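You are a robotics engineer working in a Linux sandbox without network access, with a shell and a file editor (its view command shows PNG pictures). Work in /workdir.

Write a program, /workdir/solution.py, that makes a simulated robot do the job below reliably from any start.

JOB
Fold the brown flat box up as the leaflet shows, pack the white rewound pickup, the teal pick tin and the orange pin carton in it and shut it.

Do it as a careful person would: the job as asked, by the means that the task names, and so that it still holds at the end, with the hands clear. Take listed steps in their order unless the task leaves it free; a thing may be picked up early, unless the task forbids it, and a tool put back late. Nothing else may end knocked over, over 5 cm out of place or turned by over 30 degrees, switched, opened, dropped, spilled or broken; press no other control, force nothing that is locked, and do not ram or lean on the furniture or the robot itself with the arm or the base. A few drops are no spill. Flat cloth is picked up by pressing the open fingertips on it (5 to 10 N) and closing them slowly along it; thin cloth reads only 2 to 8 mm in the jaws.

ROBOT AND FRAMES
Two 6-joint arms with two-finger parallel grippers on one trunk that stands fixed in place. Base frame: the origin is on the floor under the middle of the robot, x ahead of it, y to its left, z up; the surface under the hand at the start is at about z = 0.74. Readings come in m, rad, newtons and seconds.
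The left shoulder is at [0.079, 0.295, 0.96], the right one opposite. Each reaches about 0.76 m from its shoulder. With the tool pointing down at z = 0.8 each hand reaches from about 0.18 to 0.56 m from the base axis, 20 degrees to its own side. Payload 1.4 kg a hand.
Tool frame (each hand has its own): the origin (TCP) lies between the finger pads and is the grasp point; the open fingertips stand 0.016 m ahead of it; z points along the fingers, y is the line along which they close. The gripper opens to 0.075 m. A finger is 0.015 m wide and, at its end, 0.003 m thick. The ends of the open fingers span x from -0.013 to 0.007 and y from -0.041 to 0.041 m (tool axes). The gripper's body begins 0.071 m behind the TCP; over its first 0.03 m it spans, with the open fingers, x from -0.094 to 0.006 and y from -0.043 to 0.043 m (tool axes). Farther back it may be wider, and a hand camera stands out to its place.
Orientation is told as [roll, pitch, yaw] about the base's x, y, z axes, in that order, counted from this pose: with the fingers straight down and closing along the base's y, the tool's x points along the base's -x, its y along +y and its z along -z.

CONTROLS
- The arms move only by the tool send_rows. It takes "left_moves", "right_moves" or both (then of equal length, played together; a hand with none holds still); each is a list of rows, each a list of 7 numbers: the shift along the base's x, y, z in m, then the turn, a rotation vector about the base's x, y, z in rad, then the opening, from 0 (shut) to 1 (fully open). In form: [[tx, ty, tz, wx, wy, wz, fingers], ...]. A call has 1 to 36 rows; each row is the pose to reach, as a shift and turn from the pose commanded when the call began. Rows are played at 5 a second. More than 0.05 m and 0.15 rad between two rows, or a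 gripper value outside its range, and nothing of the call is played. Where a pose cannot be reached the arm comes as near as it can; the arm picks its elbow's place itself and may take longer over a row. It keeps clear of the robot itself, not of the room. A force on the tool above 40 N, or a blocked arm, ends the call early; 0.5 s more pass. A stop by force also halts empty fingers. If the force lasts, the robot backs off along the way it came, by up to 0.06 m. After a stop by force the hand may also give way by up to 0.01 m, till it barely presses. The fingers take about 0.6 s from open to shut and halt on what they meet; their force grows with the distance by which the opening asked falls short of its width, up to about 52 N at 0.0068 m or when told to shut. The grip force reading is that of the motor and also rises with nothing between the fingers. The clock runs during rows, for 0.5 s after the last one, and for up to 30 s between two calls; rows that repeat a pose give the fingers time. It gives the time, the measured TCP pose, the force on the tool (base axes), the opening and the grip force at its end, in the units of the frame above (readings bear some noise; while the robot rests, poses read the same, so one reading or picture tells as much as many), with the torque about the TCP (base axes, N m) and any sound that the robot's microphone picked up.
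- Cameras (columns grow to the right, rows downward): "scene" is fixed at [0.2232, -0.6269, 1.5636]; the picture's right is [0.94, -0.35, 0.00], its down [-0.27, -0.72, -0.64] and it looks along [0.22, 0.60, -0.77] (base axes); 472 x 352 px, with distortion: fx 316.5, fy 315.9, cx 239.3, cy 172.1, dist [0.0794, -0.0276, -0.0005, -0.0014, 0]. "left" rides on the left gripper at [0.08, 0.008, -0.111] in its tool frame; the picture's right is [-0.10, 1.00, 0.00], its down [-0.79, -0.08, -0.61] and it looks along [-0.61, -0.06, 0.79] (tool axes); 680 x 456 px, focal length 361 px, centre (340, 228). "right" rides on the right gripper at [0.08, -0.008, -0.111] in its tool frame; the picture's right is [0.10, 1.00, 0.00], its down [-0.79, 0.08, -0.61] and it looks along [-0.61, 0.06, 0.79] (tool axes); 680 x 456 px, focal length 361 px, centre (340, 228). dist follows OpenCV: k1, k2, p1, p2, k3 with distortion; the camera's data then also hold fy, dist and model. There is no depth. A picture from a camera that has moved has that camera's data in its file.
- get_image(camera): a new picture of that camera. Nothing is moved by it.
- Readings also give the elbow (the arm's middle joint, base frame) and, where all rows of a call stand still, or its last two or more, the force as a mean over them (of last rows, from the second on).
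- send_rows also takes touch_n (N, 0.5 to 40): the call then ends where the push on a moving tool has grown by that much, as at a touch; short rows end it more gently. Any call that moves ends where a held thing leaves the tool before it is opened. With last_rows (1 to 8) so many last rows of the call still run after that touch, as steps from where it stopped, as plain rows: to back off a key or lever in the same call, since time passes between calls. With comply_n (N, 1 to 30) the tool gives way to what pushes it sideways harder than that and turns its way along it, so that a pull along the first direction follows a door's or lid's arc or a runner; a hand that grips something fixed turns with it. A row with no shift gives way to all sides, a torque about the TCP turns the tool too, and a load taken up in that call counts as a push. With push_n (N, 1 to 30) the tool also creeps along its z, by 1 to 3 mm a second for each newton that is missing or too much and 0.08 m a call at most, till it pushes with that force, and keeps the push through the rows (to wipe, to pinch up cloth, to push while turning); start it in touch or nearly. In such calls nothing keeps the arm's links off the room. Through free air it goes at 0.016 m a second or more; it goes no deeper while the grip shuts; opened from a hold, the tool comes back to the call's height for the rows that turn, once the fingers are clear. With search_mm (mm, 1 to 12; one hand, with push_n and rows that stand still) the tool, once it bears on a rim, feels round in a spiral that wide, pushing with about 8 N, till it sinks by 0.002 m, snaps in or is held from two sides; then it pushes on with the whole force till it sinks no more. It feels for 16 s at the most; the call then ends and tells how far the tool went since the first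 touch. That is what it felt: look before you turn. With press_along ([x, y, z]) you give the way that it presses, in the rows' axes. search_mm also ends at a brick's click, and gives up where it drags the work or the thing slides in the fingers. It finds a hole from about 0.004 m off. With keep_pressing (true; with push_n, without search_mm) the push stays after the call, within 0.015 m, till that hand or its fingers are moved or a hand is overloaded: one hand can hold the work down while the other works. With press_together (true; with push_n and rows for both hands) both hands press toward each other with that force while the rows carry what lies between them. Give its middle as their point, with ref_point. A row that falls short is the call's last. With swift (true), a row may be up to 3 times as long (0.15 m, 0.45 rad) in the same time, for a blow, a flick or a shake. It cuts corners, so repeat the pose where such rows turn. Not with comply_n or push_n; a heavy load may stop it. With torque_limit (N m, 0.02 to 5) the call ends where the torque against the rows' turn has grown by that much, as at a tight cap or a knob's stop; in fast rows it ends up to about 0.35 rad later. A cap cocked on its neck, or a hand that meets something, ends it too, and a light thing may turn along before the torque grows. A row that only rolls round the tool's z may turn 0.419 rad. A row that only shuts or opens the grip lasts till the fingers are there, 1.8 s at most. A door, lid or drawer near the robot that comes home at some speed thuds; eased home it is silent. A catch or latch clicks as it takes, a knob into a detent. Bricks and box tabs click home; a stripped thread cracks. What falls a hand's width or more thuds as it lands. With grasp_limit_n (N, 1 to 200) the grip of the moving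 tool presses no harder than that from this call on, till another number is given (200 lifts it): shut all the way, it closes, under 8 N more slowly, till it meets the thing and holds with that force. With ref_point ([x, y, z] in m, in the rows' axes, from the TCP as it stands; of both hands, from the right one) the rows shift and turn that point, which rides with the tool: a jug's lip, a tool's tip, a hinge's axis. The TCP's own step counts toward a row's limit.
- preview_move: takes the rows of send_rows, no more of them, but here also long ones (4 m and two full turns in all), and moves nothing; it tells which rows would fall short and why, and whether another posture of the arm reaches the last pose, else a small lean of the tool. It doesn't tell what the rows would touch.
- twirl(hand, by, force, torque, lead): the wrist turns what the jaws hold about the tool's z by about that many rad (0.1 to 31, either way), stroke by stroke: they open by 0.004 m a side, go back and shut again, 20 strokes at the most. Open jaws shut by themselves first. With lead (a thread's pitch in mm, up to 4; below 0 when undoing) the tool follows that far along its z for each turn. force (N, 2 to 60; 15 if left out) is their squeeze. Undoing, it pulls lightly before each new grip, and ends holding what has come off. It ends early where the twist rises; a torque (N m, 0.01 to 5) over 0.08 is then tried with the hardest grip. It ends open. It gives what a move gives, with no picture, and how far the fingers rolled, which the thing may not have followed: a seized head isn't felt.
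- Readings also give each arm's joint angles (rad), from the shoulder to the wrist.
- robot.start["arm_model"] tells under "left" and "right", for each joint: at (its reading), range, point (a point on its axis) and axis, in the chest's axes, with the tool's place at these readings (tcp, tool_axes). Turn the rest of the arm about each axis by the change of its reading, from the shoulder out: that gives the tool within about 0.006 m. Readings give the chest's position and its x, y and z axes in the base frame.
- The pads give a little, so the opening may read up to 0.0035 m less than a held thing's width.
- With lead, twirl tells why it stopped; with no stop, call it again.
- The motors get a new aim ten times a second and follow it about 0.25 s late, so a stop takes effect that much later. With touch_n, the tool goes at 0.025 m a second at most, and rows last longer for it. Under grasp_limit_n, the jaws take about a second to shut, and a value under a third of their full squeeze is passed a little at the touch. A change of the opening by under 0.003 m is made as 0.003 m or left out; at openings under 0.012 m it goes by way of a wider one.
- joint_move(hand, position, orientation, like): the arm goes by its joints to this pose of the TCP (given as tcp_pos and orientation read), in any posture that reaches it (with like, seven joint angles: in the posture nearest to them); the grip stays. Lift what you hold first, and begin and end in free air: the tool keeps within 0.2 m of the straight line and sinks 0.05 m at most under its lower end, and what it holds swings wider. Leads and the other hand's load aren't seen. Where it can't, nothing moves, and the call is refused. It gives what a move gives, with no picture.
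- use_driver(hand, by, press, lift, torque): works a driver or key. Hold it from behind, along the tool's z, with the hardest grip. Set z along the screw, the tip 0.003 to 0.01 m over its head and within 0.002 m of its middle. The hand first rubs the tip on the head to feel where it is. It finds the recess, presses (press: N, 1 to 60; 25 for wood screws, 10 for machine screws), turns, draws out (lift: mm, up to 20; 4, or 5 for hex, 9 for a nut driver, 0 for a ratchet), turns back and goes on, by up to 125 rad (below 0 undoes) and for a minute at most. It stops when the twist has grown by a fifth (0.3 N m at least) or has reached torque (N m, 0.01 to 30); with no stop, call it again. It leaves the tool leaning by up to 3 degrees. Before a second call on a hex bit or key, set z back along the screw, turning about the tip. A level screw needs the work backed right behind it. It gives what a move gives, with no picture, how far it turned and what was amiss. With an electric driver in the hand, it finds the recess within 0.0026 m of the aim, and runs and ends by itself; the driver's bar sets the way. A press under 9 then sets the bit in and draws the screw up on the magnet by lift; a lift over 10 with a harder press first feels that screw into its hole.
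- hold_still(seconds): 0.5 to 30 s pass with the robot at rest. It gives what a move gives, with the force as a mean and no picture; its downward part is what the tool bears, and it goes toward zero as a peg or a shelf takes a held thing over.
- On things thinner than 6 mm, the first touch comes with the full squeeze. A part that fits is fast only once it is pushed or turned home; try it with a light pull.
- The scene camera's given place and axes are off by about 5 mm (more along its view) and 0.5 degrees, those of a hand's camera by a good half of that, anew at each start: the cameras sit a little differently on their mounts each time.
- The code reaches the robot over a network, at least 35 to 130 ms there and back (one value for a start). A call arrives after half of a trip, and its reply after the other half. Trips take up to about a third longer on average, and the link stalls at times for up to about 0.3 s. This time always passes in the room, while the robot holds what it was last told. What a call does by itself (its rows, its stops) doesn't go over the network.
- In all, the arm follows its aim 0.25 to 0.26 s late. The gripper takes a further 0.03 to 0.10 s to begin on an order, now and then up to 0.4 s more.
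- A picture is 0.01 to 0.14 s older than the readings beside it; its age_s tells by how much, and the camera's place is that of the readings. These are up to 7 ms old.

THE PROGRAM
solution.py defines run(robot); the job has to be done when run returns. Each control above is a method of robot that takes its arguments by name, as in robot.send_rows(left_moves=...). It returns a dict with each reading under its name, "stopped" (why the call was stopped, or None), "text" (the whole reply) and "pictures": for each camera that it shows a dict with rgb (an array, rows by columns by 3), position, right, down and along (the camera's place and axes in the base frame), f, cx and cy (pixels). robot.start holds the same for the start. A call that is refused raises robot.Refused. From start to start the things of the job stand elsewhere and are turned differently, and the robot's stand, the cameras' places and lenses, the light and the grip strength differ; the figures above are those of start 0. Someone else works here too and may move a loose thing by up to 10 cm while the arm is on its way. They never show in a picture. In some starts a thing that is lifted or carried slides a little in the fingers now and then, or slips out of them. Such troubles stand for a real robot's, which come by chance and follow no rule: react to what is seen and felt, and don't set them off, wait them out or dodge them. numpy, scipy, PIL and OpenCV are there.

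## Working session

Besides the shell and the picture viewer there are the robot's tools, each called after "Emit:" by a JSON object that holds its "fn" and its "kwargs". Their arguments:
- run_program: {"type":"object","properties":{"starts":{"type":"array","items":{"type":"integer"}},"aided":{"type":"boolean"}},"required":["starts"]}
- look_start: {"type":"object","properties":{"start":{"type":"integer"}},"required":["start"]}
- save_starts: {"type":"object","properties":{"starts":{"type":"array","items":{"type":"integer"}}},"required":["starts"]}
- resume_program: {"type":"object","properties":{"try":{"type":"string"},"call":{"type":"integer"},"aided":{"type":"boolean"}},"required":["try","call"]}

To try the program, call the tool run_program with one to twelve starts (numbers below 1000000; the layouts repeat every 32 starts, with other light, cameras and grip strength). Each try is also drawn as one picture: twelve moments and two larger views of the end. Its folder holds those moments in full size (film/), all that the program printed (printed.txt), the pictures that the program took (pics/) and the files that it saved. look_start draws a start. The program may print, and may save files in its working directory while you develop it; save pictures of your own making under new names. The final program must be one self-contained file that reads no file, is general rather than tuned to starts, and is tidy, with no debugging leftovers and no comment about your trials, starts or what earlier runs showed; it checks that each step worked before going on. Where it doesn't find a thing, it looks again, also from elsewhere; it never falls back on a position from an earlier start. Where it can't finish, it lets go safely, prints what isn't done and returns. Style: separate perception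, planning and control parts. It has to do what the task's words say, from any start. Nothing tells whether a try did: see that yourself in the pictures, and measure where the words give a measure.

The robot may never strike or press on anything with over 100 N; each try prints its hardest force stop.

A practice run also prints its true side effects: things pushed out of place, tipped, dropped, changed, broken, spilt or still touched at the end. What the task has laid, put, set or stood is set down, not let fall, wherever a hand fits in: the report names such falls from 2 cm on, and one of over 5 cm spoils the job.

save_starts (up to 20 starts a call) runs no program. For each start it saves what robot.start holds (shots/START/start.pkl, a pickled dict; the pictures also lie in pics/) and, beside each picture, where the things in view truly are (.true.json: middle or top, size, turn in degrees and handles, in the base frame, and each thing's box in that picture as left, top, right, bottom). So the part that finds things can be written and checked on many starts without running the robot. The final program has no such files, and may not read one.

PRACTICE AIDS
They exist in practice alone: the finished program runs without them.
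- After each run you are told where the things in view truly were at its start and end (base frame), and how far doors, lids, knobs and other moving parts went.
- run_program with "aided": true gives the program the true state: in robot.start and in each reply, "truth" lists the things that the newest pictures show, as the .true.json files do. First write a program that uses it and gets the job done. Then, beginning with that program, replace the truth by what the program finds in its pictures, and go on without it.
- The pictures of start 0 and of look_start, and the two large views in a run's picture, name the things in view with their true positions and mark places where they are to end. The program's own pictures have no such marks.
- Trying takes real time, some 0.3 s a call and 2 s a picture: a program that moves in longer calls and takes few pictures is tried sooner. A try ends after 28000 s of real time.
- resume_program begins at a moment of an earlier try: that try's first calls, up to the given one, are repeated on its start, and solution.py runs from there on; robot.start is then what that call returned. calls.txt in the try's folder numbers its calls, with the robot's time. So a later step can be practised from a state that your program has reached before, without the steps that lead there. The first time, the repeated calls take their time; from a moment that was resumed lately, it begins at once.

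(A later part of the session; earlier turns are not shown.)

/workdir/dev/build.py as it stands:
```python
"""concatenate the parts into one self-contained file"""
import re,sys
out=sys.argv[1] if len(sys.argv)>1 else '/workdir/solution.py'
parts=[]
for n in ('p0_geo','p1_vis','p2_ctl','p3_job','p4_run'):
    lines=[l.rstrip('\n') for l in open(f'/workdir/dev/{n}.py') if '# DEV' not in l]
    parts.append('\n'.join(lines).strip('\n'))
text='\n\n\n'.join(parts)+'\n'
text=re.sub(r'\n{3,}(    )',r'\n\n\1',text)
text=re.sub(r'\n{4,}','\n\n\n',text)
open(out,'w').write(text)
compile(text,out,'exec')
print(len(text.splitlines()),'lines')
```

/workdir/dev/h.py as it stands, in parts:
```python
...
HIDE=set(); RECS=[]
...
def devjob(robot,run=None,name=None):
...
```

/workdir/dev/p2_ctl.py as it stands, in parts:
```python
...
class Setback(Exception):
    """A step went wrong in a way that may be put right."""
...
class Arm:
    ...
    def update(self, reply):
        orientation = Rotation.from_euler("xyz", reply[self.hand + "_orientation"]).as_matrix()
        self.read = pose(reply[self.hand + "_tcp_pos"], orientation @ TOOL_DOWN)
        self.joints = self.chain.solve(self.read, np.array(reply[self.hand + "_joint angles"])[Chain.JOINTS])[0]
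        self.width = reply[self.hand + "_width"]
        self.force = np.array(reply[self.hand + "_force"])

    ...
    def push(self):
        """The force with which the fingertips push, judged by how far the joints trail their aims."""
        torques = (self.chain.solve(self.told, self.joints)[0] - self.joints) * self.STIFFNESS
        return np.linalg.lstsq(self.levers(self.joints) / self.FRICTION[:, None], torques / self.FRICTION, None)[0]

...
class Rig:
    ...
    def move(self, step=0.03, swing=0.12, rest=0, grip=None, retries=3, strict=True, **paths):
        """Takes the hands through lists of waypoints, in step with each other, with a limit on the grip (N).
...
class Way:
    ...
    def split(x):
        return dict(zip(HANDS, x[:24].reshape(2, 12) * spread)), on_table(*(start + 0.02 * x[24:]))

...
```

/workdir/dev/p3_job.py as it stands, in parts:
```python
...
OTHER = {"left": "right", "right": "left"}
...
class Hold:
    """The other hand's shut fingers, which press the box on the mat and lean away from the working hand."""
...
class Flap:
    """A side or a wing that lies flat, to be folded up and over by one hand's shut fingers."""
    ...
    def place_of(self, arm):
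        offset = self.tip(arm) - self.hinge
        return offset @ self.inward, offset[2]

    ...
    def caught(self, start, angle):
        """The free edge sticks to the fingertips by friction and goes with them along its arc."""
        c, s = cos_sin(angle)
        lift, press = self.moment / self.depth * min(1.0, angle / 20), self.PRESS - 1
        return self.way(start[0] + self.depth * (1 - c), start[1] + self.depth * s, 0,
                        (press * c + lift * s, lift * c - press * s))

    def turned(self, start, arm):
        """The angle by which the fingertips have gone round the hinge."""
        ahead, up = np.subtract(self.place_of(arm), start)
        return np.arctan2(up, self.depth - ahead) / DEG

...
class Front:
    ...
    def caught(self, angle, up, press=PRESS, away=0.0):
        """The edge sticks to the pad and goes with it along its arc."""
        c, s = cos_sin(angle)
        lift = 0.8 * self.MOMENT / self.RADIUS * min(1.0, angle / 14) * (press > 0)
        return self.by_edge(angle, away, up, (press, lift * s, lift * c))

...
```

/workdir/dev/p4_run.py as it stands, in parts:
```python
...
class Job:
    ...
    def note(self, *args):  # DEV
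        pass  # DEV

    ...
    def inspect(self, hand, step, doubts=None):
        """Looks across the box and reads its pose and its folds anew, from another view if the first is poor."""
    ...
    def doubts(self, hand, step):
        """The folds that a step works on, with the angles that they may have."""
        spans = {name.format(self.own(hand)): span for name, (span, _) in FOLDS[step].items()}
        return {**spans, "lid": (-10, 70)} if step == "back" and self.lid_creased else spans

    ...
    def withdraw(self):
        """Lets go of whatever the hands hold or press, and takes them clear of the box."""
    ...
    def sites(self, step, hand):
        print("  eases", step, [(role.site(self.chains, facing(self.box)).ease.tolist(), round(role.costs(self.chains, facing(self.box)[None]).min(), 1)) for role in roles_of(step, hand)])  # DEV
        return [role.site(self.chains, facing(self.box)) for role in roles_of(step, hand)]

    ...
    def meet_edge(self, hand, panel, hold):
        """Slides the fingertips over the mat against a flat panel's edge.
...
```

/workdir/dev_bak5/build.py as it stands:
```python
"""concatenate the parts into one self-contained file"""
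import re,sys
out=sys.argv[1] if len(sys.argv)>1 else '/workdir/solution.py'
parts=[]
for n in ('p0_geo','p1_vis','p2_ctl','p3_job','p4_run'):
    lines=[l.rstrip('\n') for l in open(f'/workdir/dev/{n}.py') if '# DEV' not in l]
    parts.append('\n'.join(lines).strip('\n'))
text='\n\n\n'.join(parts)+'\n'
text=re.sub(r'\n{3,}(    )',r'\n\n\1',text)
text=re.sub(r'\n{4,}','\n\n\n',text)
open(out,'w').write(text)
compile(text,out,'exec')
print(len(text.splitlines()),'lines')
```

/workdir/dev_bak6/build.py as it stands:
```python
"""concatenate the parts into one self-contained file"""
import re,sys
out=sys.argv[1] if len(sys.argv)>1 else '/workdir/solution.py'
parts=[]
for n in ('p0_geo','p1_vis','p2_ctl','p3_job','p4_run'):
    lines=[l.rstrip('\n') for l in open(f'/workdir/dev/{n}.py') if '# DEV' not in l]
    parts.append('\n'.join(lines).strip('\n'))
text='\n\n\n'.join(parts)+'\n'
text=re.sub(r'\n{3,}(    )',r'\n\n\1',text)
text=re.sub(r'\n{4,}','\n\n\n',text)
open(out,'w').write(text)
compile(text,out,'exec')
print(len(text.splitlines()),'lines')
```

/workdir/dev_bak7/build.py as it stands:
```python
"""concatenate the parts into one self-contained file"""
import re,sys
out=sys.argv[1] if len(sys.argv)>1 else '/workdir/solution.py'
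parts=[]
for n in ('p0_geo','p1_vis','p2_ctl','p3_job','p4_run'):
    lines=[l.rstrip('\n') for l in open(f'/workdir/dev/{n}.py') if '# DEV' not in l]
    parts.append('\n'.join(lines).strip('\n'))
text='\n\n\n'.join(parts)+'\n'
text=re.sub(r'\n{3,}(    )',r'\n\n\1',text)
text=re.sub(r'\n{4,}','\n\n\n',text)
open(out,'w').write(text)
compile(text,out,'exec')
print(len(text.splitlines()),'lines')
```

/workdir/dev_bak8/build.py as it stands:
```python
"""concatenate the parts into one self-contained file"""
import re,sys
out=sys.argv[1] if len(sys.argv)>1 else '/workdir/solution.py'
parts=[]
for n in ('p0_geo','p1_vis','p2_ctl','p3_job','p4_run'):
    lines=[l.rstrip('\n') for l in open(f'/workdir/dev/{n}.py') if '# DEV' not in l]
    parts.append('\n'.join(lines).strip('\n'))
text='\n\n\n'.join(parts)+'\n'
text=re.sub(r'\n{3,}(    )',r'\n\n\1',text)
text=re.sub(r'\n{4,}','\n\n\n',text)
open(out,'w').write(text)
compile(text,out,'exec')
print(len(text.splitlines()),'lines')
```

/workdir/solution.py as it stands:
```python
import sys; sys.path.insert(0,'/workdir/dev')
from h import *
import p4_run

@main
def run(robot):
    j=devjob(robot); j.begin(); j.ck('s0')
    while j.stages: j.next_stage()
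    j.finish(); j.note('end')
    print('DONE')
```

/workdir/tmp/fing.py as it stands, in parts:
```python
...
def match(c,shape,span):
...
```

Emit:
{"fn": "run_program", "kwargs": {"starts": [40,52,56,46], "aided": true}}

```text
start 40: the program ran to its end; ended at 991 s after 329 calls; force stops 0; side effects: none; picture: runs/096_start40/film.png
truly, at the start (base frame, m): brown flat box middle [0.242, 0.138, 0.741], turned -123.0 degrees; white rewound pickup middle [0.391, 0.322, 0.749], turned 132.0 degrees; brown flat box inside top [0.244, 0.137, 0.743], turned -123.0 degrees; teal pick tin middle [0.336, -0.116, 0.748], turned -55.0 degrees; orange pin carton middle [0.235, -0.107, 0.748], turned 142.0 degrees; brown flat box right lid wing middle [0.312, -0.036, 0.741], turned to 0.0 degrees (shut 90.0, open 0.0); brown flat box right back ear middle [0.243, -0.003, 0.741], turned to 0.0 degrees (shut 90.0, open 0.0); brown flat box right side middle [0.178, 0.039, 0.741], turned to 0.0 degrees (shut 90.0, open 0.0); brown flat box lid middle [0.369, 0.056, 0.741], turned to -0.0 degrees (shut 90.0, open 0.0); brown flat box back wall middle [0.308, 0.096, 0.741], turned to -0.0 degrees (shut 90.0, open 0.0); brown flat box left side middle [0.307, 0.237, 0.741], turned to 0.0 degrees (shut 90.0, open 0.0); brown flat box left front ear middle [0.239, 0.281, 0.741], turned to -0.0 degrees (shut 90.0, open 0.0); brown flat box lid flap middle [0.426, 0.018, 0.741], turned to 0.0 degrees (shut 90.0, open 0.0); small valve middle [0.258, -0.229, 0.778], turned -90.0 degrees; brown flat box left back ear middle [0.372, 0.195, 0.741], turned to 0.0 degrees (shut 90.0, open 0.0); small valve middle [0.32, -0.229, 0.778], turned -90.0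 degrees
truly, at the end (base frame, m): brown flat box middle [0.301, 0.104, 0.741], turned -107.0 degrees; white rewound pickup middle [0.32, 0.151, 0.752], turned 163.0 degrees; brown flat box inside top [0.303, 0.104, 0.743], turned -107.0 degrees; teal pick tin middle [0.287, 0.057, 0.751], turned -61.0 degrees; orange pin carton middle [0.306, 0.114, 0.751], turned -16.0 degrees; rectifier valve middle [0.258, -0.281, 0.794], turned -55.0 degrees; power valve middle [0.32, -0.281, 0.788], turned -70.0 degrees; power valve middle [0.382, -0.281, 0.788], turned -120.0 degrees; small valve middle [0.32, -0.229, 0.778], turned -90.0 degrees; small valve middle [0.258, -0.229, 0.778], turned -90.0 degrees; small valve middle [0.382, -0.229, 0.778], turned -90.0 degrees; valve block middle [0.32, -0.255, 0.749], turned -90.0 degrees; brown flat box left side middle [0.329, 0.196, 0.763], turned to 90.3 degrees (shut 90.0, open 0.0); brown flat box left lid wing middle [0.332, 0.188, 0.766], turned to 99.9 degrees (shut 90.0, open 0.0); valve amplifier middle [0.35, -0.49, 0.796], turned -90.0 degrees; brown flat box left back ear middle [0.373, 0.158, 0.763], turned to 89.4 degrees (shut 90.0, open 0.0)
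truly, parts that move: brown flat box right lid wing turns from 90 (shut) to 0 (open) degrees: 0 at the start, 0 to 172 on the way, 100.3 at the end; brown flat box right back ear turns from 90 (shut) to 0 (open) degrees: 0 at the start, -75.1 to 145.8 on the way, 89.4 at the end; brown flat box right side turns from 90 (shut) to 0 (open) degrees: 0 at the start, 0 to 159.7 on the way, 89.9 at the end; brown flat box lid turns from 90 (shut) to 0 (open) degrees: -0 at the start, -4.9 to 96.3 on the way, 96.3 at the end; brown flat box back wall turns from 90 (shut) to 0 (open) degrees: -0 at the start, -10.7 to 90.6 on the way, 87.4 at the end; brown flat box left side turns from 90 (shut) to 0 (open) degrees: 0 at the start, 0 to 159.9 on the way, 90.3 at the end; brown flat box left front ear turns from 90 (shut) to 0 (open) degrees: -0 at the start, -76 to 150.9 on the way, 89.5 at the end; brown flat box lid flap turns from 90 (shut) to 0 (open) degrees: 0 at the start, -0.9 to 126.9 on the way, 83.2 at the end
DONE

start 52: the program ran to its end; ended at 778 s after 290 calls; force stops 0; side effects: none; picture: runs/096_start52/film.png
truly, at the start (base frame, m): brown flat box middle [0.273, 0.091, 0.741], turned -68.0 degrees; white rewound pickup middle [0.426, 0.359, 0.749], turned -171.0 degrees; brown flat box inside top [0.275, 0.092, 0.743], turned -68.0 degrees; teal pick tin middle [0.465, -0.054, 0.748], turned -21.0 degrees; orange pin carton middle [0.431, -0.145, 0.748], turned -61.0 degrees; rectifier valve middle [0.308, -0.281, 0.794], turned -55.0 degrees; black amplifier knob middle [0.25, -0.43, 0.749], turned -105.0 degrees; black amplifier knob middle [0.25, -0.37, 0.749], turned -130.0 degrees; valve amplifier middle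 [0.4, -0.49, 0.796], turned -90.0 degrees; power valve middle [0.37, -0.281, 0.788], turned -70.0 degrees; brown flat box left back ear middle [0.301, 0.229, 0.741], turned to 0.0 degrees (shut 90.0, open 0.0); power valve middle [0.432, -0.281, 0.788], turned -120.0 degrees; small valve middle [0.308, -0.229, 0.778], turned -90.0 degrees; brown flat box left lid wing middle [0.375, 0.248, 0.741], turned to 0.0 degrees (shut 90.0, open 0.0); small valve middle [0.37, -0.229, 0.778], turned -90.0 degrees; brown flat box left side middle [0.229, 0.201, 0.741], turned to 0.0 degrees (shut 90.0, open 0.0)
truly, at the end (base frame, m): brown flat box middle [0.353, 0.155, 0.742], turned -103.0 degrees; white rewound pickup middle [0.426, 0.359, 0.749], turned -171.0 degrees; brown flat box inside top [0.354, 0.155, 0.743], turned -103.0 degrees; teal pick tin middle [0.465, -0.054, 0.748], turned -21.0 degrees; orange pin carton middle [0.431, -0.145, 0.748], turned -61.0 degrees; brown flat box right side middle [0.332, 0.061, 0.763], turned to 90.0 degrees (shut 90.0, open 0.0); brown flat box left side middle [0.374, 0.249, 0.763], turned to 89.9 degrees (shut 90.0, open 0.0); brown flat box right front ear middle [0.285, 0.099, 0.763], turned to 89.5 degrees (shut 90.0, open 0.0); brown flat box right back ear middle [0.392, 0.072, 0.763], turned to 82.1 degrees (shut 90.0, open 0.0); brown flat box left back ear middle [0.423, 0.214, 0.763], turned to 82.3 degrees (shut 90.0, open 0.0); brown flat box wall top middle [0.3, 0.167, 0.785], turned to 88.5 degrees (shut 90.0, open 0.0); small valve middle [0.308, -0.229, 0.778], turned -90.0 degrees; brown flat box inner wall middle [0.304, 0.166, 0.764], turned to 90.6 degrees (shut 90.0, open 0.0); brown flat box front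 wall middle [0.297, 0.168, 0.763], turned to 89.3 degrees (shut 90.0, open 0.0); small valve middle [0.37, -0.229, 0.778], turned -90.0 degrees; brown flat box right lid wing middle [0.479, 0.017, 0.742], turned to 1.1 degrees (shut 90.0, open 0.0)
truly, parts that move: brown flat box left back ear turns from 90 (shut) to 0 (open) degrees: 0 at the start, -71.8 to 145.4 on the way, 82.3 at the end; brown flat box left lid wing turns from 90 (shut) to 0 (open) degrees: 0 at the start, 0 to 172 on the way, 101.1 at the end; brown flat box left side turns from 90 (shut) to 0 (open) degrees: 0 at the start, 0 to 158.7 on the way, 89.9 at the end; brown flat box back wall turns from 90 (shut) to 0 (open) degrees: -0 at the start, -1.4 to 3.5 on the way, -0.1 at the end; brown flat box front wall turns from 90 (shut) to 0 (open) degrees: -0 at the start, -0.5 to 90.6 on the way, 89.3 at the end; brown flat box lid turns from 90 (shut) to 0 (open) degrees: -0 at the start, -0.3 to 1.5 on the way, 0.1 at the end; brown flat box wall top turns from 90 (shut) to 0 (open) degrees: -0 at the start, -0 to 98.4 on the way, 88.5 at the end; brown flat box right side turns from 90 (shut) to 0 (open) degrees: 0 at the start, 0 to 159.5 on the way, 90 at the end
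GIVEUP the step 'wing' fails

start 56: the program ran to its end; ended at 962 s after 350 calls; force stops 0; side effects: none; picture: runs/096_start56/film.png
truly, at the start (base frame, m): brown flat box middle [0.325, 0.115, 0.741], turned -85.0 degrees; white rewound pickup middle [0.356, 0.31, 0.749], turned 152.0 degrees; brown flat box inside top [0.327, 0.115, 0.743], turned -85.0 degrees; teal pick tin middle [0.475, -0.125, 0.748], turned -4.0 degrees; orange pin carton middle [0.278, -0.109, 0.748], turned -11.0 degrees; brown flat box right front ear middle [0.257, -0.01, 0.741], turned to -0.0 degrees (shut 90.0, open 0.0); brown flat box right side middle [0.337, -0.003, 0.741], turned to 0.0 degrees (shut 90.0, open 0.0); brown flat box left side middle [0.314, 0.232, 0.741], turned to 0.0 degrees (shut 90.0, open 0.0); brown flat box left back ear middle [0.391, 0.24, 0.741], turned to 0.0 degrees (shut 90.0, open 0.0); brown flat box front wall middle [0.248, 0.107, 0.741], turned to -0.0 degrees (shut 90.0, open 0.0); brown flat box wall top middle [0.223, 0.105, 0.741], turned to -0.0 degrees (shut 90.0, open 0.0); brown flat box right back ear middle [0.414, 0.005, 0.741], turned to 0.0 degrees (shut 90.0, open 0.0); brown flat box inner wall middle [0.198, 0.103, 0.741], turned to -0.0 degrees (shut 90.0, open 0.0); small valve middle [0.308, -0.229, 0.778], turned -90.0 degrees; brown flat box left lid wing middle [0.468, 0.236, 0.741], turned to 0.0 degrees (shut 90.0, open 0.0); brown flat box left front ear middle [0.234, 0.225, 0.741], turned to -0.0 degrees (shut 90.0, open 0.0)
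truly, at the end (base frame, m): brown flat box middle [0.344, 0.111, 0.741], turned -104.0 degrees; white rewound pickup middle [0.359, 0.163, 0.752], turned 166.0 degrees; brown flat box inside top [0.345, 0.11, 0.743], turned -104.0 degrees; teal pick tin middle [0.338, 0.062, 0.751], turned 129.0 degrees; orange pin carton middle [0.349, 0.124, 0.751], turned 165.0 degrees; rectifier valve middle [0.308, -0.281, 0.794], turned -55.0 degrees; power valve middle [0.37, -0.281, 0.788], turned -70.0 degrees; small valve middle [0.308, -0.229, 0.778], turned -90.0 degrees; small valve middle [0.37, -0.229, 0.778], turned -90.0 degrees; power valve middle [0.432, -0.281, 0.788], turned -120.0 degrees; valve block middle [0.37, -0.255, 0.749], turned -90.0 degrees; brown flat box left side middle [0.367, 0.204, 0.763], turned to 90.0 degrees (shut 90.0, open 0.0); brown flat box left lid wing middle [0.371, 0.197, 0.766], turned to 98.7 degrees (shut 90.0, open 0.0); small valve middle [0.432, -0.229, 0.778], turned -90.0 degrees; brown flat box wall top middle [0.292, 0.124, 0.785], turned to 90.5 degrees (shut 90.0, open 0.0); white power plug middle [0.327, 0.476, 0.745], turned 90.0 degrees
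truly, parts that move: brown flat box right front ear turns from 90 (shut) to 0 (open) degrees: -0 at the start, -74.4 to 151.8 on the way, 89.5 at the end; brown flat box right side turns from 90 (shut) to 0 (open) degrees: 0 at the start, 0 to 159.5 on the way, 89.9 at the end; brown flat box left side turns from 90 (shut) to 0 (open) degrees: 0 at the start, 0 to 159.4 on the way, 90 at the end; brown flat box left back ear turns from 90 (shut) to 0 (open) degrees: 0 at the start, -74.3 to 147.2 on the way, 89.4 at the end; brown flat box front wall turns from 90 (shut) to 0 (open) degrees: -0 at the start, -0 to 90.6 on the way, 89.3 at the end; brown flat box wall top turns from 90 (shut) to 0 (open) degrees: -0 at the start, -0.1 to 98.6 on the way, 90.5 at the end; brown flat box right back ear turns from 90 (shut) to 0 (open) degrees: 0 at the start, -74.3 to 146.5 on the way, 89.4 at the end; brown flat box inner wall turns from 90 (shut) to 0 (open) degrees: -0 at the start, -0 to 111.4 on the way, 88.5 at the end
DONE

start 46: the program ran to its end; ended at 882 s after 304 calls; force stops 0; side effects: none; picture: runs/096_start46/film.png
truly, at the start (base frame, m): brown flat box middle [0.489, -0.052, 0.741], turned 83.0 degrees; white rewound pickup middle [0.452, 0.113, 0.749], turned 16.0 degrees; brown flat box inside top [0.487, -0.052, 0.743], turned 83.0 degrees; teal pick tin middle [0.526, -0.282, 0.748], turned -173.0 degrees; orange pin carton middle [0.336, -0.343, 0.748], turned -140.0 degrees; brown flat box right lid wing middle [0.348, 0.072, 0.741], turned to 0.0 degrees (shut 90.0, open 0.0); brown flat box lid flap middle [0.27, -0.027, 0.741], turned to 0.0 degrees (shut 90.0, open 0.0); brown flat box lid middle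 [0.338, -0.035, 0.741], turned to -0.0 degrees (shut 90.0, open 0.0); brown flat box left lid wing middle [0.324, -0.141, 0.741], turned to 0.0 degrees (shut 90.0, open 0.0); brown flat box left back ear middle [0.398, -0.16, 0.741], turned to 0.0 degrees (shut 90.0, open 0.0); brown flat box right back ear middle [0.425, 0.074, 0.741], turned to 0.0 degrees (shut 90.0, open 0.0); brown flat box back wall middle [0.411, -0.043, 0.741], turned to -0.0 degrees (shut 90.0, open 0.0); brown flat box left side middle [0.475, -0.169, 0.741], turned to 0.0 degrees (shut 90.0, open 0.0); small valve middle [0.408, -0.429, 0.778], turned -90.0 degrees; brown flat box right side middle [0.502, 0.065, 0.741], turned to 0.0 degrees (shut 90.0, open 0.0); small valve middle [0.47, -0.429, 0.778], turned -90.0 degrees
truly, at the end (base frame, m): brown flat box middle [0.353, -0.049, 0.741], turned -103.0 degrees; brown flat box inside top [0.354, -0.05, 0.743], turned -103.0 degrees; white power lead middle [0.316, 0.3, 0.742]; small valve middle [0.408, -0.429, 0.778], turned -90.0 degrees; yellow patch plug middle [0.417, 0.386, 0.747], turned 90.0 degrees; white power plug middle [0.427, 0.324, 0.745], turned 90.0 degrees; white power plug middle [0.427, 0.276, 0.745], turned 90.0 degrees; rectifier valve middle [0.408, -0.481, 0.794], turned -55.0 degrees; brown flat box right side middle [0.331, -0.143, 0.763], turned to 90.8 degrees (shut 90.0, open 0.0); brown flat box right lid wing middle [0.338, -0.138, 0.766], turned to 98.1 degrees (shut 90.0, open 0.0); small valve middle [0.47, -0.429, 0.778], turned -90.0 degrees; brown flat box right front ear middle [0.285, -0.105, 0.763], turned to 89.6 degrees (shut 90.0, open 0.0); power valve middle [0.47, -0.481, 0.788],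 turned -70.0 degrees; valve block middle [0.47, -0.455, 0.749], turned -90.0 degrees; small valve middle [0.532, -0.429, 0.778], turned -90.0 degrees; brown flat box lid middle [0.359, -0.051, 0.781], turned to 96.3 degrees (shut 90.0, open 0.0)
truly, parts that move: brown flat box right lid wing turns from 90 (shut) to 0 (open) degrees: 0 at the start, 0 to 172 on the way, 98.1 at the end; brown flat box lid flap turns from 90 (shut) to 0 (open) degrees: 0 at the start, 0 to 128.2 on the way, 83.2 at the end; brown flat box lid turns from 90 (shut) to 0 (open) degrees: -0 at the start, -0.8 to 96.3 on the way, 96.3 at the end; brown flat box left lid wing turns from 90 (shut) to 0 (open) degrees: 0 at the start, 0 to 172 on the way, 100.4 at the end; brown flat box left back ear turns from 90 (shut) to 0 (open) degrees: 0 at the start, -75.9 to 148.3 on the way, 89.4 at the end; brown flat box right back ear turns from 90 (shut) to 0 (open) degrees: 0 at the start, -73.6 to 148.1 on the way, 89.4 at the end; brown flat box back wall turns from 90 (shut) to 0 (open) degrees: -0 at the start, -0.9 to 90.6 on the way, 87.4 at the end; brown flat box left side turns from 90 (shut) to 0 (open) degrees: 0 at the start, 0 to 159.9 on the way, 90.1 at the end
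DONE
```

```bash
cd /workdir; python3 dev/build.py tmp/built.py; sed -n '/^wing left 0\|^wing right 0/,$p' runs/096_start52/log.txt | sed -E 's/(LS|RS|[lr][fb]e|FW|top|IW)=-?[0-9]+ //g' | cut -c1-170 | head -90
```

```text
2407 lines
wing left 0
  eases wing [([0.0, 0.0, 0.0], np.float64(0.0)), ([0.0, 0.0, 0.0], np.float64(0.0)), ([0.0, 0.0, 0.0], np.float64(0.0))]
[186] 534s touch: box[352, 156, 742] -102 t0 |l tip[-135.0, 165.1, -1.2] P[-0.2, 0.7, -4.3] w0
[187] 536s push: box[352, 156, 742] -102 t0 |l tip[-120.3, 165.5, -1.9] P[11.4, -0.4, -4.2] w0
[188] 539s bite: box[352, 156, 742] -102 t0 |l tip[-121.1, 165.8, -1.7] P[12.6, -0.4, -2.1] w0
[189] 542s caught 41 35: lw=33 box[352, 156, 742] -103 t0 |l tip[-114.4, 166.3, 18.7] P[13.5, -1.5, -0.1] w0
[190] 543s caught 47 39: lw=38 box[352, 156, 742] -103 t0 |l tip[-113.0, 165.8, 20.4] P[13.6, -1.9, -0.2] w0
[191] 551s peak: lw=172 box[352, 156, 742] -103 t0 |l tip[-68.0, 160.0, 2.3] P[2.3, -1.6, -8.0] w0
  [197] fit wing l n231 s0.95 d[0.5, 0.4, -0.8] -0.2 lw?=100/101
  [200] fit wing r n233 s1.00 d[-0.4, -1.8, -1.6] 0.5 
wing right 0
  eases wing [([0.0, 0.0, 0.0], np.float64(0.0)), ([0.0, 0.0, 0.0], np.float64(0.0)), ([0.0, 0.0, 0.0], np.float64(0.0))]
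[202] 583s touch: lw=101 box[352, 156, 742] -103 t0 |r tip[135.4, 164.9, -1.7] P[0.1, 0.7, -3.5] w0
[203] 585s push: lw=101 box[352, 156, 742] -103 t0 |r tip[126.9, 161.8, -0.5] P[-13.8, 1.8, -7.3] w0
[204] 587s bite: lw=101 box[352, 156, 742] -103 t0 |r tip[127.4, 163.0, 0.5] P[-14.5, 1.9, -6.8] w0
[205] 590s caught 41 126: lw=101 box[353, 156, 742] -103 t0 |r tip[67.2, 167.4, 35.0] P[0.1, -0.5, 0.1] w0
wing: the fingertips lost the edge
[205] 590s setback: lw=101 box[353, 156, 742] -103 t0 |l tip[-46.7, 143.7, -2.8] P[3.6, -1.0, -13.5] w0 |r tip[67.2, 167.4, 35.0] P[0.1, -0.5, 0.1] w0
  [213] fit wing r n235 s1.00 d[0.0, -0.1, -1.6] -0.0 rw?=0/0
wing right 1
  eases wing [([0.0, 0.0, 0.0], np.float64(0.0)), ([0.0, 0.0, 0.0], np.float64(0.0)), ([0.0, 0.0, 0.0], np.float64(0.0))]
[215] 613s touch: lw=101 box[353, 156, 742] -103 t0 |r tip[136.0, 165.3, -1.5] P[-0.5, 1.0, -4.4] w0
[216] 615s push: lw=101 box[353, 156, 742] -103 t0 |r tip[127.1, 162.2, -0.7] P[-13.4, 1.7, -6.6] w0
[217] 616s eased: lw=101 box[353, 156, 742] -103 t0 |r tip[127.0, 163.0, 0.5] P[-14.3, 1.6, -5.1] w0
[218] 618s bite: lw=101 box[353, 156, 742] -103 t0 |r tip[127.4, 163.1, 0.1] P[-14.0, 1.1, -5.3] w0
[219] 621s caught 41 126: lw=101 box[353, 156, 742] -103 t0 |r tip[66.9, 166.9, 34.6] P[0.5, -0.4, 0.4] w0
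wing: the fingertips lost the edge
[219] 621s setback: lw=101 box[353, 156, 742] -103 t0 |l tip[-46.4, 143.7, -2.5] P[3.5, -1.8, -12.1] w0 |r tip[66.9, 166.9, 34.6] P[0.5, -0.4, 0.4] w0
  [227] fit wing r n233 s1.00 d[-0.4, 0.7, -1.0] -0.1 rw?=0/0
wing right 2
  eases wing [([0.0, 0.0, 0.0], np.float64(0.0)), ([0.0, 0.0, 0.0], np.float64(0.0)), ([0.0, 0.0, 0.0], np.float64(0.0))]
[229] 644s touch: lw=101 box[353, 156, 742] -103 t0 |r tip[135.3, 165.4, -1.7] P[-0.4, 1.0, -4.5] w0
[230] 646s push: lw=101 box[353, 156, 742] -103 t0 |r tip[127.4, 163.1, -0.0] P[-15.2, 2.8, -10.5] w0
[231] 647s eased: lw=101 box[353, 156, 742] -103 t0 |r tip[127.2, 163.5, 1.1] P[-15.3, 3.0, -8.0] w0
[232] 647s eased: lw=101 rw=2 box[353, 156, 742] -103 t0 |r tip[126.7, 164.0, 2.7] P[-15.3, 2.8, -5.5] w0
[233] 650s bite: lw=101 rw=1 box[353, 156, 742] -103 t0 |r tip[127.2, 163.5, 0.6] P[-14.8, 2.2, -7.6] w0
[234] 653s caught 41 127: lw=101 box[353, 156, 742] -103 t0 |r tip[66.1, 167.2, 34.9] P[0.2, -0.2, -0.1] w0
wing: the fingertips lost the edge
[234] 653s setback: lw=101 box[353, 156, 742] -103 t0 |l tip[-46.3, 144.1, -2.6] P[3.2, -2.0, -12.1] w0 |r tip[66.1, 167.2, 34.9] P[0.2, -0.2, -0.1] w0
  [242] fit wing r n235 s1.00 d[0.7, -0.5, -1.5] 0.1 rw?=0/0
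wing right 3
  eases wing [([0.0, 0.0, 0.0], np.float64(0.0)), ([0.0, 0.0, 0.0], np.float64(0.0)), ([0.0, 0.0, 0.0], np.float64(0.0))]
[244] 676s touch: lw=101 box[353, 155, 742] -103 t0 |r tip[133.9, 165.5, 0.4] P[-0.0, 1.0, -5.0] w0
[245] 678s push: lw=101 box[353, 155, 742] -103 t0 |r tip[77.5, 164.4, 9.5] P[-1.3, 0.1, -1.3] w0
wing: the fingertips didn't meet the edge
[245] 678s setback: lw=101 box[353, 155, 742] -103 t0 |l tip[-45.5, 143.2, -2.7] P[3.0, -1.7, -12.4] w0 |r tip[77.5, 164.4, 9.5] P[-1.3, 0.1, -1.3] w0
  [253] fit wing r n234 s0.99 d[0.1, -0.3, -1.6] 0.0 rw?=0/0
wing right 4
  eases wing [([0.0, 0.0, 0.0], np.float64(0.0)), ([0.0, 0.0, 0.0], np.float64(0.0)), ([0.0, 0.0, 0.0], np.float64(0.0))]
[255] 701s touch: lw=101 box[353, 155, 742] -103 t0 |r tip[135.2, 164.9, -1.7] P[0.1, 0.7, -3.6] w0
[256] 702s push: lw=101 box[353, 155, 742] -103 t0 |r tip[126.9, 161.6, -0.4] P[-13.2, 1.4, -6.1] w0
[257] 705s bite: lw=101 box[353, 155, 742] -103 t0 |r tip[127.1, 162.6, 0.3] P[-14.2, 1.7, -6.2] w0
[258] 708s caught 41 125: lw=101 box[353, 155, 742] -103 t0 |r tip[67.3, 167.1, 35.3] P[0.1, -0.1, -0.3] w0
wing: the fingertips lost the edge
[258] 708s setback: lw=101 box[353, 155, 742] -103 t0 |l tip[-46.0, 143.8, -2.3] P[3.4, -1.6, -12.7] w0 |r tip[67.3, 167.1, 35.3] P[0.1, -0.1, -0.3] w0
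  [266] fit wing r n234 s1.00 d[-0.2, 0.5, -1.5] -0.1 rw?=0/0
wing right 5
  eases wing [([0.0, 0.0, 0.0], np.float64(0.0)), ([0.0, 0.0, 0.0], np.float64(0.0)), ([0.0, 0.0, 0.0], np.float64(0.0))]
[268] 730s touch: lw=101 box[353, 155, 742] -103 t0 |r tip[136.5, 164.7, -1.6] P[0.1, 0.2, -2.8] w0
[269] 732s push: lw=101 box[353, 155, 742] -103 t0 |r tip[127.1, 162.2, -0.3] P[-14.1, 1.9, -7.8] w0
[270] 733s eased: lw=101 box[353, 155, 742] -103 t0 |r tip[126.8, 163.3, 1.1] P[-14.7, 2.8, -7.1] w0
[271] 735s bite: lw=101 box[353, 155, 742] -103 t0 |r tip[127.5, 163.0, 0.1] P[-14.5, 1.5, -6.1] w0
[272] 738s caught 41 126: lw=101 box[353, 155, 742] -103 t0 |r tip[67.0, 166.6, 34.4] P[0.1, 0.1, -0.3] w0
wing: the fingertips lost the edge
[272] 738s setback: lw=101 box[353, 155, 742] -103 t0 |l tip[-46.5, 143.3, -2.6] P[3.0, -2.4, -11.6] w0 |r tip[67.0, 166.6, 34.4] P[0.1, 0.1, -0.3] w0
  [280] fit wing r n233 s0.99 d[0.3, -0.1, -1.8] 0.1 rw?=0/0
wing right 6
  eases wing [([0.0, 0.0, 0.0], np.float64(0.0)), ([0.0, 0.0, 0.0], np.float64(0.0)), ([0.0, 0.0, 0.0], np.float64(0.0))]
[282] 761s touch: lw=101 box[353, 155, 742] -103 t0 |r tip[135.6, 165.1, -1.6] P[0.2, 0.4, -3.2] w0
[283] 762s push: lw=101 box[353, 155, 742] -103 t0 |r tip[126.7, 162.6, -0.1] P[-14.1, 2.6, -8.7] w0
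[284] 765s bite: lw=101 box[353, 155, 742] -103 t0 |r tip[126.8, 163.4, 1.3] P[-14.3, 1.6, -6.5] w0
[285] 768s caught 41 126: lw=101 rw=1 box[353, 155, 742] -103 t0 |r tip[66.9, 166.9, 34.8] P[1.3, -0.5, 1.4] w0
wing: the fingertips lost the edge
[285] 768s setback: lw=101 rw=1 box[353, 155, 742] -103 t0 |l tip[-47.9, 143.8, -2.5] P[4.0, -1.0, -13.8] w0 |r tip[66.9, 166.9, 34.8] P[1.3, -0.5, 1.4] w0
GIVEUP the step 'wing' fails
```

```bash
cd /workdir; cat > tmp/catchstat.py <<'EOF'
import re,glob,numpy as np,sys
rows=[]
for f in sorted(glob.glob('runs/0[89]*_start*/log.txt')+glob.glob('runs/1*_start*/log.txt')):
    if int(f[5:8])<int(sys.argv[1]): continue
    cur=None
    for l in open(f):
        m=re.match(r'(side|wing) (left|right) (\d)',l)
        if m: cur=dict(f=f[5:-8],kind=m[1],hand=m[2],n=int(m[3])); rows.append(cur); continue
        if re.match(r'(ears|catch|roll|back|shut) (left|right)',l): cur=None
        if cur is None: continue
        m=re.search(r'eases \w+ .*\(\[([^\]]*)\], np.float64\([\d.]+\)\)\]',l)
        if m: cur['ease']=eval(m[1])[1]
        m=re.search(r's (touch2?|push|eased|bite|caught \d+ -?\d+):.*box\[(-?\d+), (-?\d+), \d+\] (-?\d+).*tip(\[[^\]]*\]) P(\[[^\]]*\])',l)
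        if m:
            k=m[1].split()[0].rstrip('2'); 
            if k=='caught': cur.setdefault('c',int(m[1].split()[2])); continue
            cur[k]=(eval(m[5]),eval(m[6])); cur['box']=(int(m[2]),int(m[3]),int(m[4]))
        if 'lost the edge' in l or "didn't meet" in l or 'rode over' in l: cur['fail']=l.split()[-3]
for r in rows:
    if 'push' not in r: continue
    s=1 if r['hand']=='right' else -1; x,y,a=r['box']; a=np.radians(a); R=np.array([[np.cos(a),-np.sin(a)],[np.sin(a),np.cos(a)]])
    t=np.array(r['touch'][0]); p=R@t[:2]+(x,y); rad=p-(60,-s*300); d=np.linalg.norm(rad); push=R@np.array([-np.sign(t[0]),0])
    b=r.get('bite',r['push']); e=127.5 if r['kind']=='wing' else 139.9
    print(r['f'],r['kind'],r['hand'][0],r['n'],'e',r.get('ease'),f"r{d:.0f} rad{push@rad/d:+.2f} in{e-abs(b[0][0]):+.1f} dz{b[0][2]-t[2]:+.1f} dy{b[0][1]-t[1]:+.1f} P{abs(b[1][0]):.0f},{b[1][1]:+.0f},{b[1][2]:+.0f} tz{r['touch'][1][2]:+.0f}",r.get('c'),r.get('fail','').upper())
EOF
python3 tmp/catchstat.py 89 > tmp/cs.txt; grep -c side tmp/cs.txt; grep side tmp/cs.txt | grep -E "[A-Z]{3}"; echo; grep wing tmp/cs.txt | sort -k8,8 | cut -c1-90
```

```text
44
089_start47 side r 0 e 0.0 r403 rad+0.51 in+2.7 dz+1.9 dy+0.2 P13,+0,-6 tz-5 107 LOST
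090_start47 side r 0 e 0.0 r380 rad+0.63 in+2.4 dz+1.5 dy+0.5 P14,-0,-6 tz-5 107 LOST
096_start52 side r 0 e 0.0 r369 rad+0.37 in+2.4 dz+1.0 dy+0.8 P14,-0,-5 tz-4 97 LOST
096_start56 side l 0 e 0.0 r255 rad+0.24 in+1.6 dz+0.6 dy+0.4 P14,-0,-6 tz-6 91 LOST

090_start52 wing l 0 e 0.0 r470 rad+0.10 in+4.2 dz+0.0 dy-0.3 P13,+1,-4 tz-6 38 
090_start47 wing l 0 e 0.0 r491 rad+0.17 in+2.1 dz+1.4 dy-0.6 P14,+0,-5 tz-5 39 
089_start56 wing l 0 e 0.0 r469 rad+0.19 in+4.3 dz+0.8 dy-0.3 P13,+0,-4 tz-4 40 
089_start59 wing r 0 e 0.0 r527 rad+0.19 in+4.7 dz+0.6 dy-1.1 P13,+0,-4 tz-3 43 
089_start63 wing r 0 e 0.0 r496 rad+0.20 in+3.7 dz+1.3 dy+0.1 P14,+3,-8 tz-4 42 
096_start40 wing l 0 e 0.0 r404 rad+0.20 in+1.3 dz+1.1 dy-0.4 P14,+2,-8 tz-9 37 
089_start62 wing r 0 e 0.0 r540 rad+0.22 in+47.3 dz+2.1 dy-2.9 P1,+1,-1 tz-4 None OVER
089_start62 wing r 1 e 0.0 r539 rad+0.22 in+47.3 dz+3.5 dy-1.9 P1,+0,-1 tz-4 None OVER
089_start62 wing r 2 e 0.0 r538 rad+0.22 in+2.5 dz+0.5 dy-0.6 P14,+1,-4 tz-5 43 
089_start47 wing l 0 e 0.0 r491 rad+0.23 in+1.8 dz+1.2 dy-0.7 P14,+1,-5 tz-5 124 LOST
089_start47 wing l 1 e 0.0 r491 rad+0.23 in+2.0 dz+0.9 dy-0.8 P14,+2,-6 tz-4 124 LOST
089_start47 wing l 2 e 0.0 r491 rad+0.23 in+2.2 dz+1.4 dy-0.6 P14,+1,-6 tz-5 45 
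089_start60 wing r 0 e 0.0 r564 rad+0.26 in+3.6 dz+1.2 dy-0.8 P14,+2,-6 tz-5 39 
096_start46 wing l 0 e 0.0 r559 rad+0.26 in+5.8 dz+0.2 dy-0.9 P13,+2,-6 tz-3 38 
089_start83 wing r 0 e -7.0 r577 rad+0.27 in+3.3 dz+1.4 dy-1.5 P14,+1,-5 tz-2 38 
090_start83 wing l 0 e 0.0 r559 rad+0.28 in+5.2 dz+2.3 dy+0.6 P13,+2,-7 tz-6 43 
089_start55 wing r 0 e 0.0 r514 rad+0.29 in+3.6 dz+0.7 dy-1.6 P14,+1,-5 tz-4 39 
089_start65 wing r 0 e 0.0 r549 rad+0.29 in+6.1 dz+1.6 dy-1.2 P12,+2,-6 tz-5 46 
089_start61 wing r 0 e -7.0 r577 rad+0.30 in+3.5 dz+1.4 dy-1.1 P14,+1,-5 tz-5 42 
090_start83 wing r 0 e -7.0 r572 rad+0.30 in+2.7 dz+0.7 dy-1.8 P14,+2,-6 tz-2 37 
089_start61 wing l 0 e 0.0 r518 rad+0.31 in+4.6 dz+1.6 dy-1.0 P14,+2,-7 tz-5 43 
089_start83 wing l 0 e 0.0 r531 rad+0.32 in+5.4 dz+1.8 dy+0.2 P13,+2,-6 tz-4 50 
089_start55 wing l 0 e 0.0 r530 rad+0.34 in+2.4 dz+0.7 dy-0.8 P14,+2,-6 tz-3 38 
089_start65 wing l 0 e 0.0 r471 rad+0.35 in+2.8 dz+1.2 dy-1.1 P14,+2,-8 tz-6 41 
089_start60 wing l 0 e 0.0 r465 rad+0.37 in+2.3 dz+0.4 dy-2.0 P14,+2,-6 tz-4 40 
089_start47 wing r 0 e -7.0 r550 rad+0.39 in+1.8 dz+1.3 dy-0.9 P14,+3,-7 tz-5 42 
096_start46 wing r 0 e 0.0 r439 rad+0.39 in+3.5 dz+1.4 dy-1.0 P14,+2,-7 tz-7 40 
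089_start59 wing l 0 e 0.0 r536 rad+0.42 in+5.3 dz+0.8 dy-2.6 P14,+2,-7 tz-4 49 
089_start62 wing l 0 e 0.0 r499 rad+0.42 in+3.5 dz+1.8 dy-1.1 P13,+2,-6 tz-4 124 LOST
089_start62 wing l 1 e 0.0 r500 rad+0.42 in+3.7 dz+1.6 dy-0.9 P14,+2,-6 tz-4 125 LOST
089_start62 wing l 2 e 0.0 r499 rad+0.42 in+3.8 dz+2.1 dy-0.9 P14,+2,-6 tz-4 123 LOST
089_start62 wing l 3 e 0.0 r499 rad+0.42 in+3.3 dz+1.6 dy-1.0 P14,+1,-6 tz-5 104 LOST
089_start63 wing l 0 e 0.0 r527 rad+0.44 in+2.2 dz+1.0 dy-2.6 P14,+3,-8 tz-5 45 
089_start56 wing r 0 e 0.0 r521 rad+0.47 in+5.0 dz+1.1 dy-2.6 P13,+2,-6 tz-3 124 LOST
089_start56 wing r 1 e 0.0 r522 rad+0.47 in+4.5 dz+1.3 dy-2.2 P13,+2,-6 tz-4 104 LOST
090_start47 wing r 0 e 0.0 r519 rad+0.48 in+1.1 dz+2.4 dy-1.1 P14,+2,-7 tz-4 127 LOST
090_start47 wing r 1 e 0.0 r521 rad+0.48 in+15.8 dz+1.6 dy-2.3 P11,+3,-8 tz-5 None MEET
090_start47 wing r 3 e 0.0 r521 rad+0.48 in+47.1 dz+6.5 dy-0.2 P3,+1,-3 tz-5 None MEET
090_start47 wing r 4 e 0.0 r520 rad+0.48 in+0.7 dz+1.5 dy-1.4 P14,+2,-6 tz-5 125 LOST
090_start47 wing r 5 e 0.0 r520 rad+0.48 in+0.6 dz+1.3 dy-0.9 P14,+2,-6 tz-5 54 
090_start47 wing r 2 e 0.0 r518 rad+0.49 in+1.3 dz+2.2 dy-0.3 P14,+3,-8 tz-4 127 LOST
096_start40 wing r 0 e 0.0 r503 rad+0.49 in+1.6 dz+1.5 dy-1.3 P14,+1,-5 tz-4 47 
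090_start52 wing r 0 e 0.0 r531 rad+0.53 in+2.0 dz+1.3 dy-2.0 P14,+1,-5 tz-4 123 LOST
090_start52 wing r 1 e 0.0 r531 rad+0.53 in+1.9 dz+1.9 dy-1.6 P15,+2,-6 tz-3 105 LOST
096_start56 wing r 0 e 0.0 r483 rad+0.68 in+3.6 dz+1.6 dy-2.5 P14,+1,-6 tz-3 125 LOST
096_start56 wing r 1 e 0.0 r482 rad+0.68 in+3.5 dz+2.0 dy-2.0 P14,+2,-8 tz-4 121 LOST
096_start52 wing r 0 e 0.0 r511 rad+0.73 in+0.1 dz+2.2 dy-1.9 P14,+2,-7 tz-4 126 LOST
096_start52 wing r 1 e 0.0 r511 rad+0.73 in+0.1 dz+1.6 dy-2.2 P14,+1,-5 tz-4 126 LOST
096_start52 wing r 2 e 0.0 r512 rad+0.73 in+0.3 dz+2.3 dy-1.9 P15,+2,-8 tz-4 127 LOST
096_start52 wing r 3 e 0.0 r512 rad+0.73 in+50.0 dz+9.1 dy-1.1 P1,+0,-1 tz-5 None MEET
096_start52 wing r 4 e 0.0 r511 rad+0.73 in+0.4 dz+2.0 dy-2.3 P14,+2,-6 tz-4 125 LOST
096_start52 wing r 5 e 0.0 r510 rad+0.73 in+0.0 dz+1.7 dy-1.7 P14,+2,-6 tz-3 126 LOST
096_start52 wing r 6 e 0.0 r511 rad+0.73 in+0.7 dz+2.9 dy-1.7 P14,+2,-6 tz-3 126 LOST
096_start56 wing l 0 e 0.0 r487 rad-0.03 in+4.8 dz+0.4 dy+0.9 P13,+1,-5 tz-3 36 
096_start52 wing l 0 e 0.0 r484 rad-0.11 in+6.4 dz-0.5 dy+0.7 P13,-0,-2 tz-4 35 
```

```bash
cd /workdir; grep wing runs/096_start52/cks.txt; grep wing runs/096_start56/cks.txt; cat > tmp/sol_catch.py <<'EOF'
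import sys; sys.path.insert(0,'/workdir/dev')
from h import *
import p4_run,p3_job
from p4_run import *
RUN,CK,HAND='096_start52','wing3_0','right'
VARIANTS=[(13,3),(17,0),(13,6),(17,4)]
@main
def run(robot):
    j=devjob(robot,RUN,CK); hand=HAND; rig=j.rig; arm=rig.arms[hand]
    HIDE.update('LS RS lfe rfe lbe rbe FW top IW'.split())
    for press,lean in VARIANTS:
        class F(Flap):
            PRESS=press
            def way(s,ahead,up,l=0.,effort=(0.,0.)): return Flap.way(s,ahead,up,lean,effort)
        site,held,at=j.sites('wing',hand); flat,hold=F(at,hand,'wing'),Hold(held,OTHER[hand],'wing')
        print('VARIANT',press,lean)
        try:
            j.meet_edge(hand,flat,hold); start=flat.place_of(arm)
            for a in (3,6,9,12,16,20,26,32):
                rig.move(**{hand:[flat.caught(start,a)]}); j.note(f'a{a} {flat.turned(start,arm):.0f}',hand)
                if flat.turned(start,arm)>60: raise Setback('lost')
            break
        except Setback as e: print(e); j.withdraw(); j.inspect(hand,'wing',j.doubts(hand,'wing'))
    print('end')
EOF
cp tmp/sol_catch.py solution.py
```

```text
wing4_0 184
wing3_0 200
wing3_1 213
wing3_2 227
wing3_3 242
wing3_4 253
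wing3_5 266
wing3_6 280
wing4_0 182
wing3_0 198
wing3_1 211
wing3_2 224
```

Emit:
{"fn": "resume_program", "kwargs": {"try": "096_start52", "call": 200, "aided": true}}

```text
start 52: the program ran to its end; ended at 686 s after 55 calls; force stops 0; side effects: none; picture: runs/097_start52/film.png
truly, at the start (base frame, m): brown flat box middle [0.273, 0.091, 0.741], turned -68.0 degrees; white rewound pickup middle [0.426, 0.359, 0.749], turned -171.0 degrees; brown flat box inside top [0.275, 0.092, 0.743], turned -68.0 degrees; teal pick tin middle [0.465, -0.054, 0.748], turned -21.0 degrees; orange pin carton middle [0.431, -0.145, 0.748], turned -61.0 degrees; rectifier valve middle [0.308, -0.281, 0.794], turned -55.0 degrees; black amplifier knob middle [0.25, -0.43, 0.749], turned -105.0 degrees; black amplifier knob middle [0.25, -0.37, 0.749], turned -130.0 degrees; valve amplifier middle [0.4, -0.49, 0.796], turned -90.0 degrees; power valve middle [0.37, -0.281, 0.788], turned -70.0 degrees; brown flat box left back ear middle [0.301, 0.229, 0.741], turned to 0.0 degrees (shut 90.0, open 0.0); power valve middle [0.432, -0.281, 0.788], turned -120.0 degrees; small valve middle [0.308, -0.229, 0.778], turned -90.0 degrees; brown flat box left lid wing middle [0.375, 0.248, 0.741], turned to 0.0 degrees (shut 90.0, open 0.0); small valve middle [0.37, -0.229, 0.778], turned -90.0 degrees; brown flat box left side middle [0.229, 0.201, 0.741], turned to 0.0 degrees (shut 90.0, open 0.0)
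truly, at the end (base frame, m): brown flat box middle [0.348, 0.174, 0.742], turned -95.0 degrees; white rewound pickup middle [0.426, 0.359, 0.749], turned -171.0 degrees; brown flat box inside top [0.35, 0.174, 0.743], turned -95.0 degrees; teal pick tin middle [0.465, -0.054, 0.748], turned -21.0 degrees; orange pin carton middle [0.431, -0.145, 0.748], turned -61.0 degrees; brown flat box left side middle [0.356, 0.27, 0.763], turned to 90.0 degrees (shut 90.0, open 0.0); brown flat box left back ear middle [0.41, 0.241, 0.763], turned to 82.4 degrees (shut 90.0, open 0.0); white power plug middle [0.327, 0.476, 0.745], turned 90.0 degrees; brown flat box right back ear middle [0.398, 0.097, 0.763], turned to 82.1 degrees (shut 90.0, open 0.0); brown flat box right side middle [0.34, 0.077, 0.763], turned to 90.0 degrees (shut 90.0, open 0.0); brown flat box right lid wing middle [0.492, 0.06, 0.754], turned to 55.3 degrees (shut 90.0, open 0.0); brown flat box wall top middle [0.294, 0.178, 0.785], turned to 88.5 degrees (shut 90.0, open 0.0); white power plug middle [0.327, 0.524, 0.745], turned 90.0 degrees; brown flat box left lid wing middle [0.509, 0.249, 0.757], turned to 101.1 degrees (shut 90.0, open 0.0); brown flat box inner wall middle [0.298, 0.178, 0.764], turned to 90.5 degrees (shut 90.0, open 0.0); brown flat box front wall middle [0.291, 0.178, 0.763], turned to 89.3 degrees (shut 90.0, open 0.0)
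truly, parts that move: brown flat box left back ear turns from 90 (shut) to 0 (open) degrees: 0 at the start, -71.8 to 145.4 on the way, 82.4 at the end; brown flat box left lid wing turns from 90 (shut) to 0 (open) degrees: 0 at the start, 0 to 172 on the way, 101.1 at the end; brown flat box left side turns from 90 (shut) to 0 (open) degrees: 0 at the start, 0 to 158.7 on the way, 90 at the end; brown flat box back wall turns from 90 (shut) to 0 (open) degrees: -0 at the start, -1.4 to 3.5 on the way, -0.1 at the end; brown flat box front wall turns from 90 (shut) to 0 (open) degrees: -0 at the start, -0.5 to 90.6 on the way, 89.3 at the end; brown flat box lid turns from 90 (shut) to 0 (open) degrees: -0 at the start, -0.3 to 1.5 on the way, 0.1 at the end; brown flat box wall top turns from 90 (shut) to 0 (open) degrees: -0 at the start, -0 to 98.4 on the way, 88.5 at the end; brown flat box right side turns from 90 (shut) to 0 (open) degrees: 0 at the start, 0 to 159.5 on the way, 90 at the end
end
```

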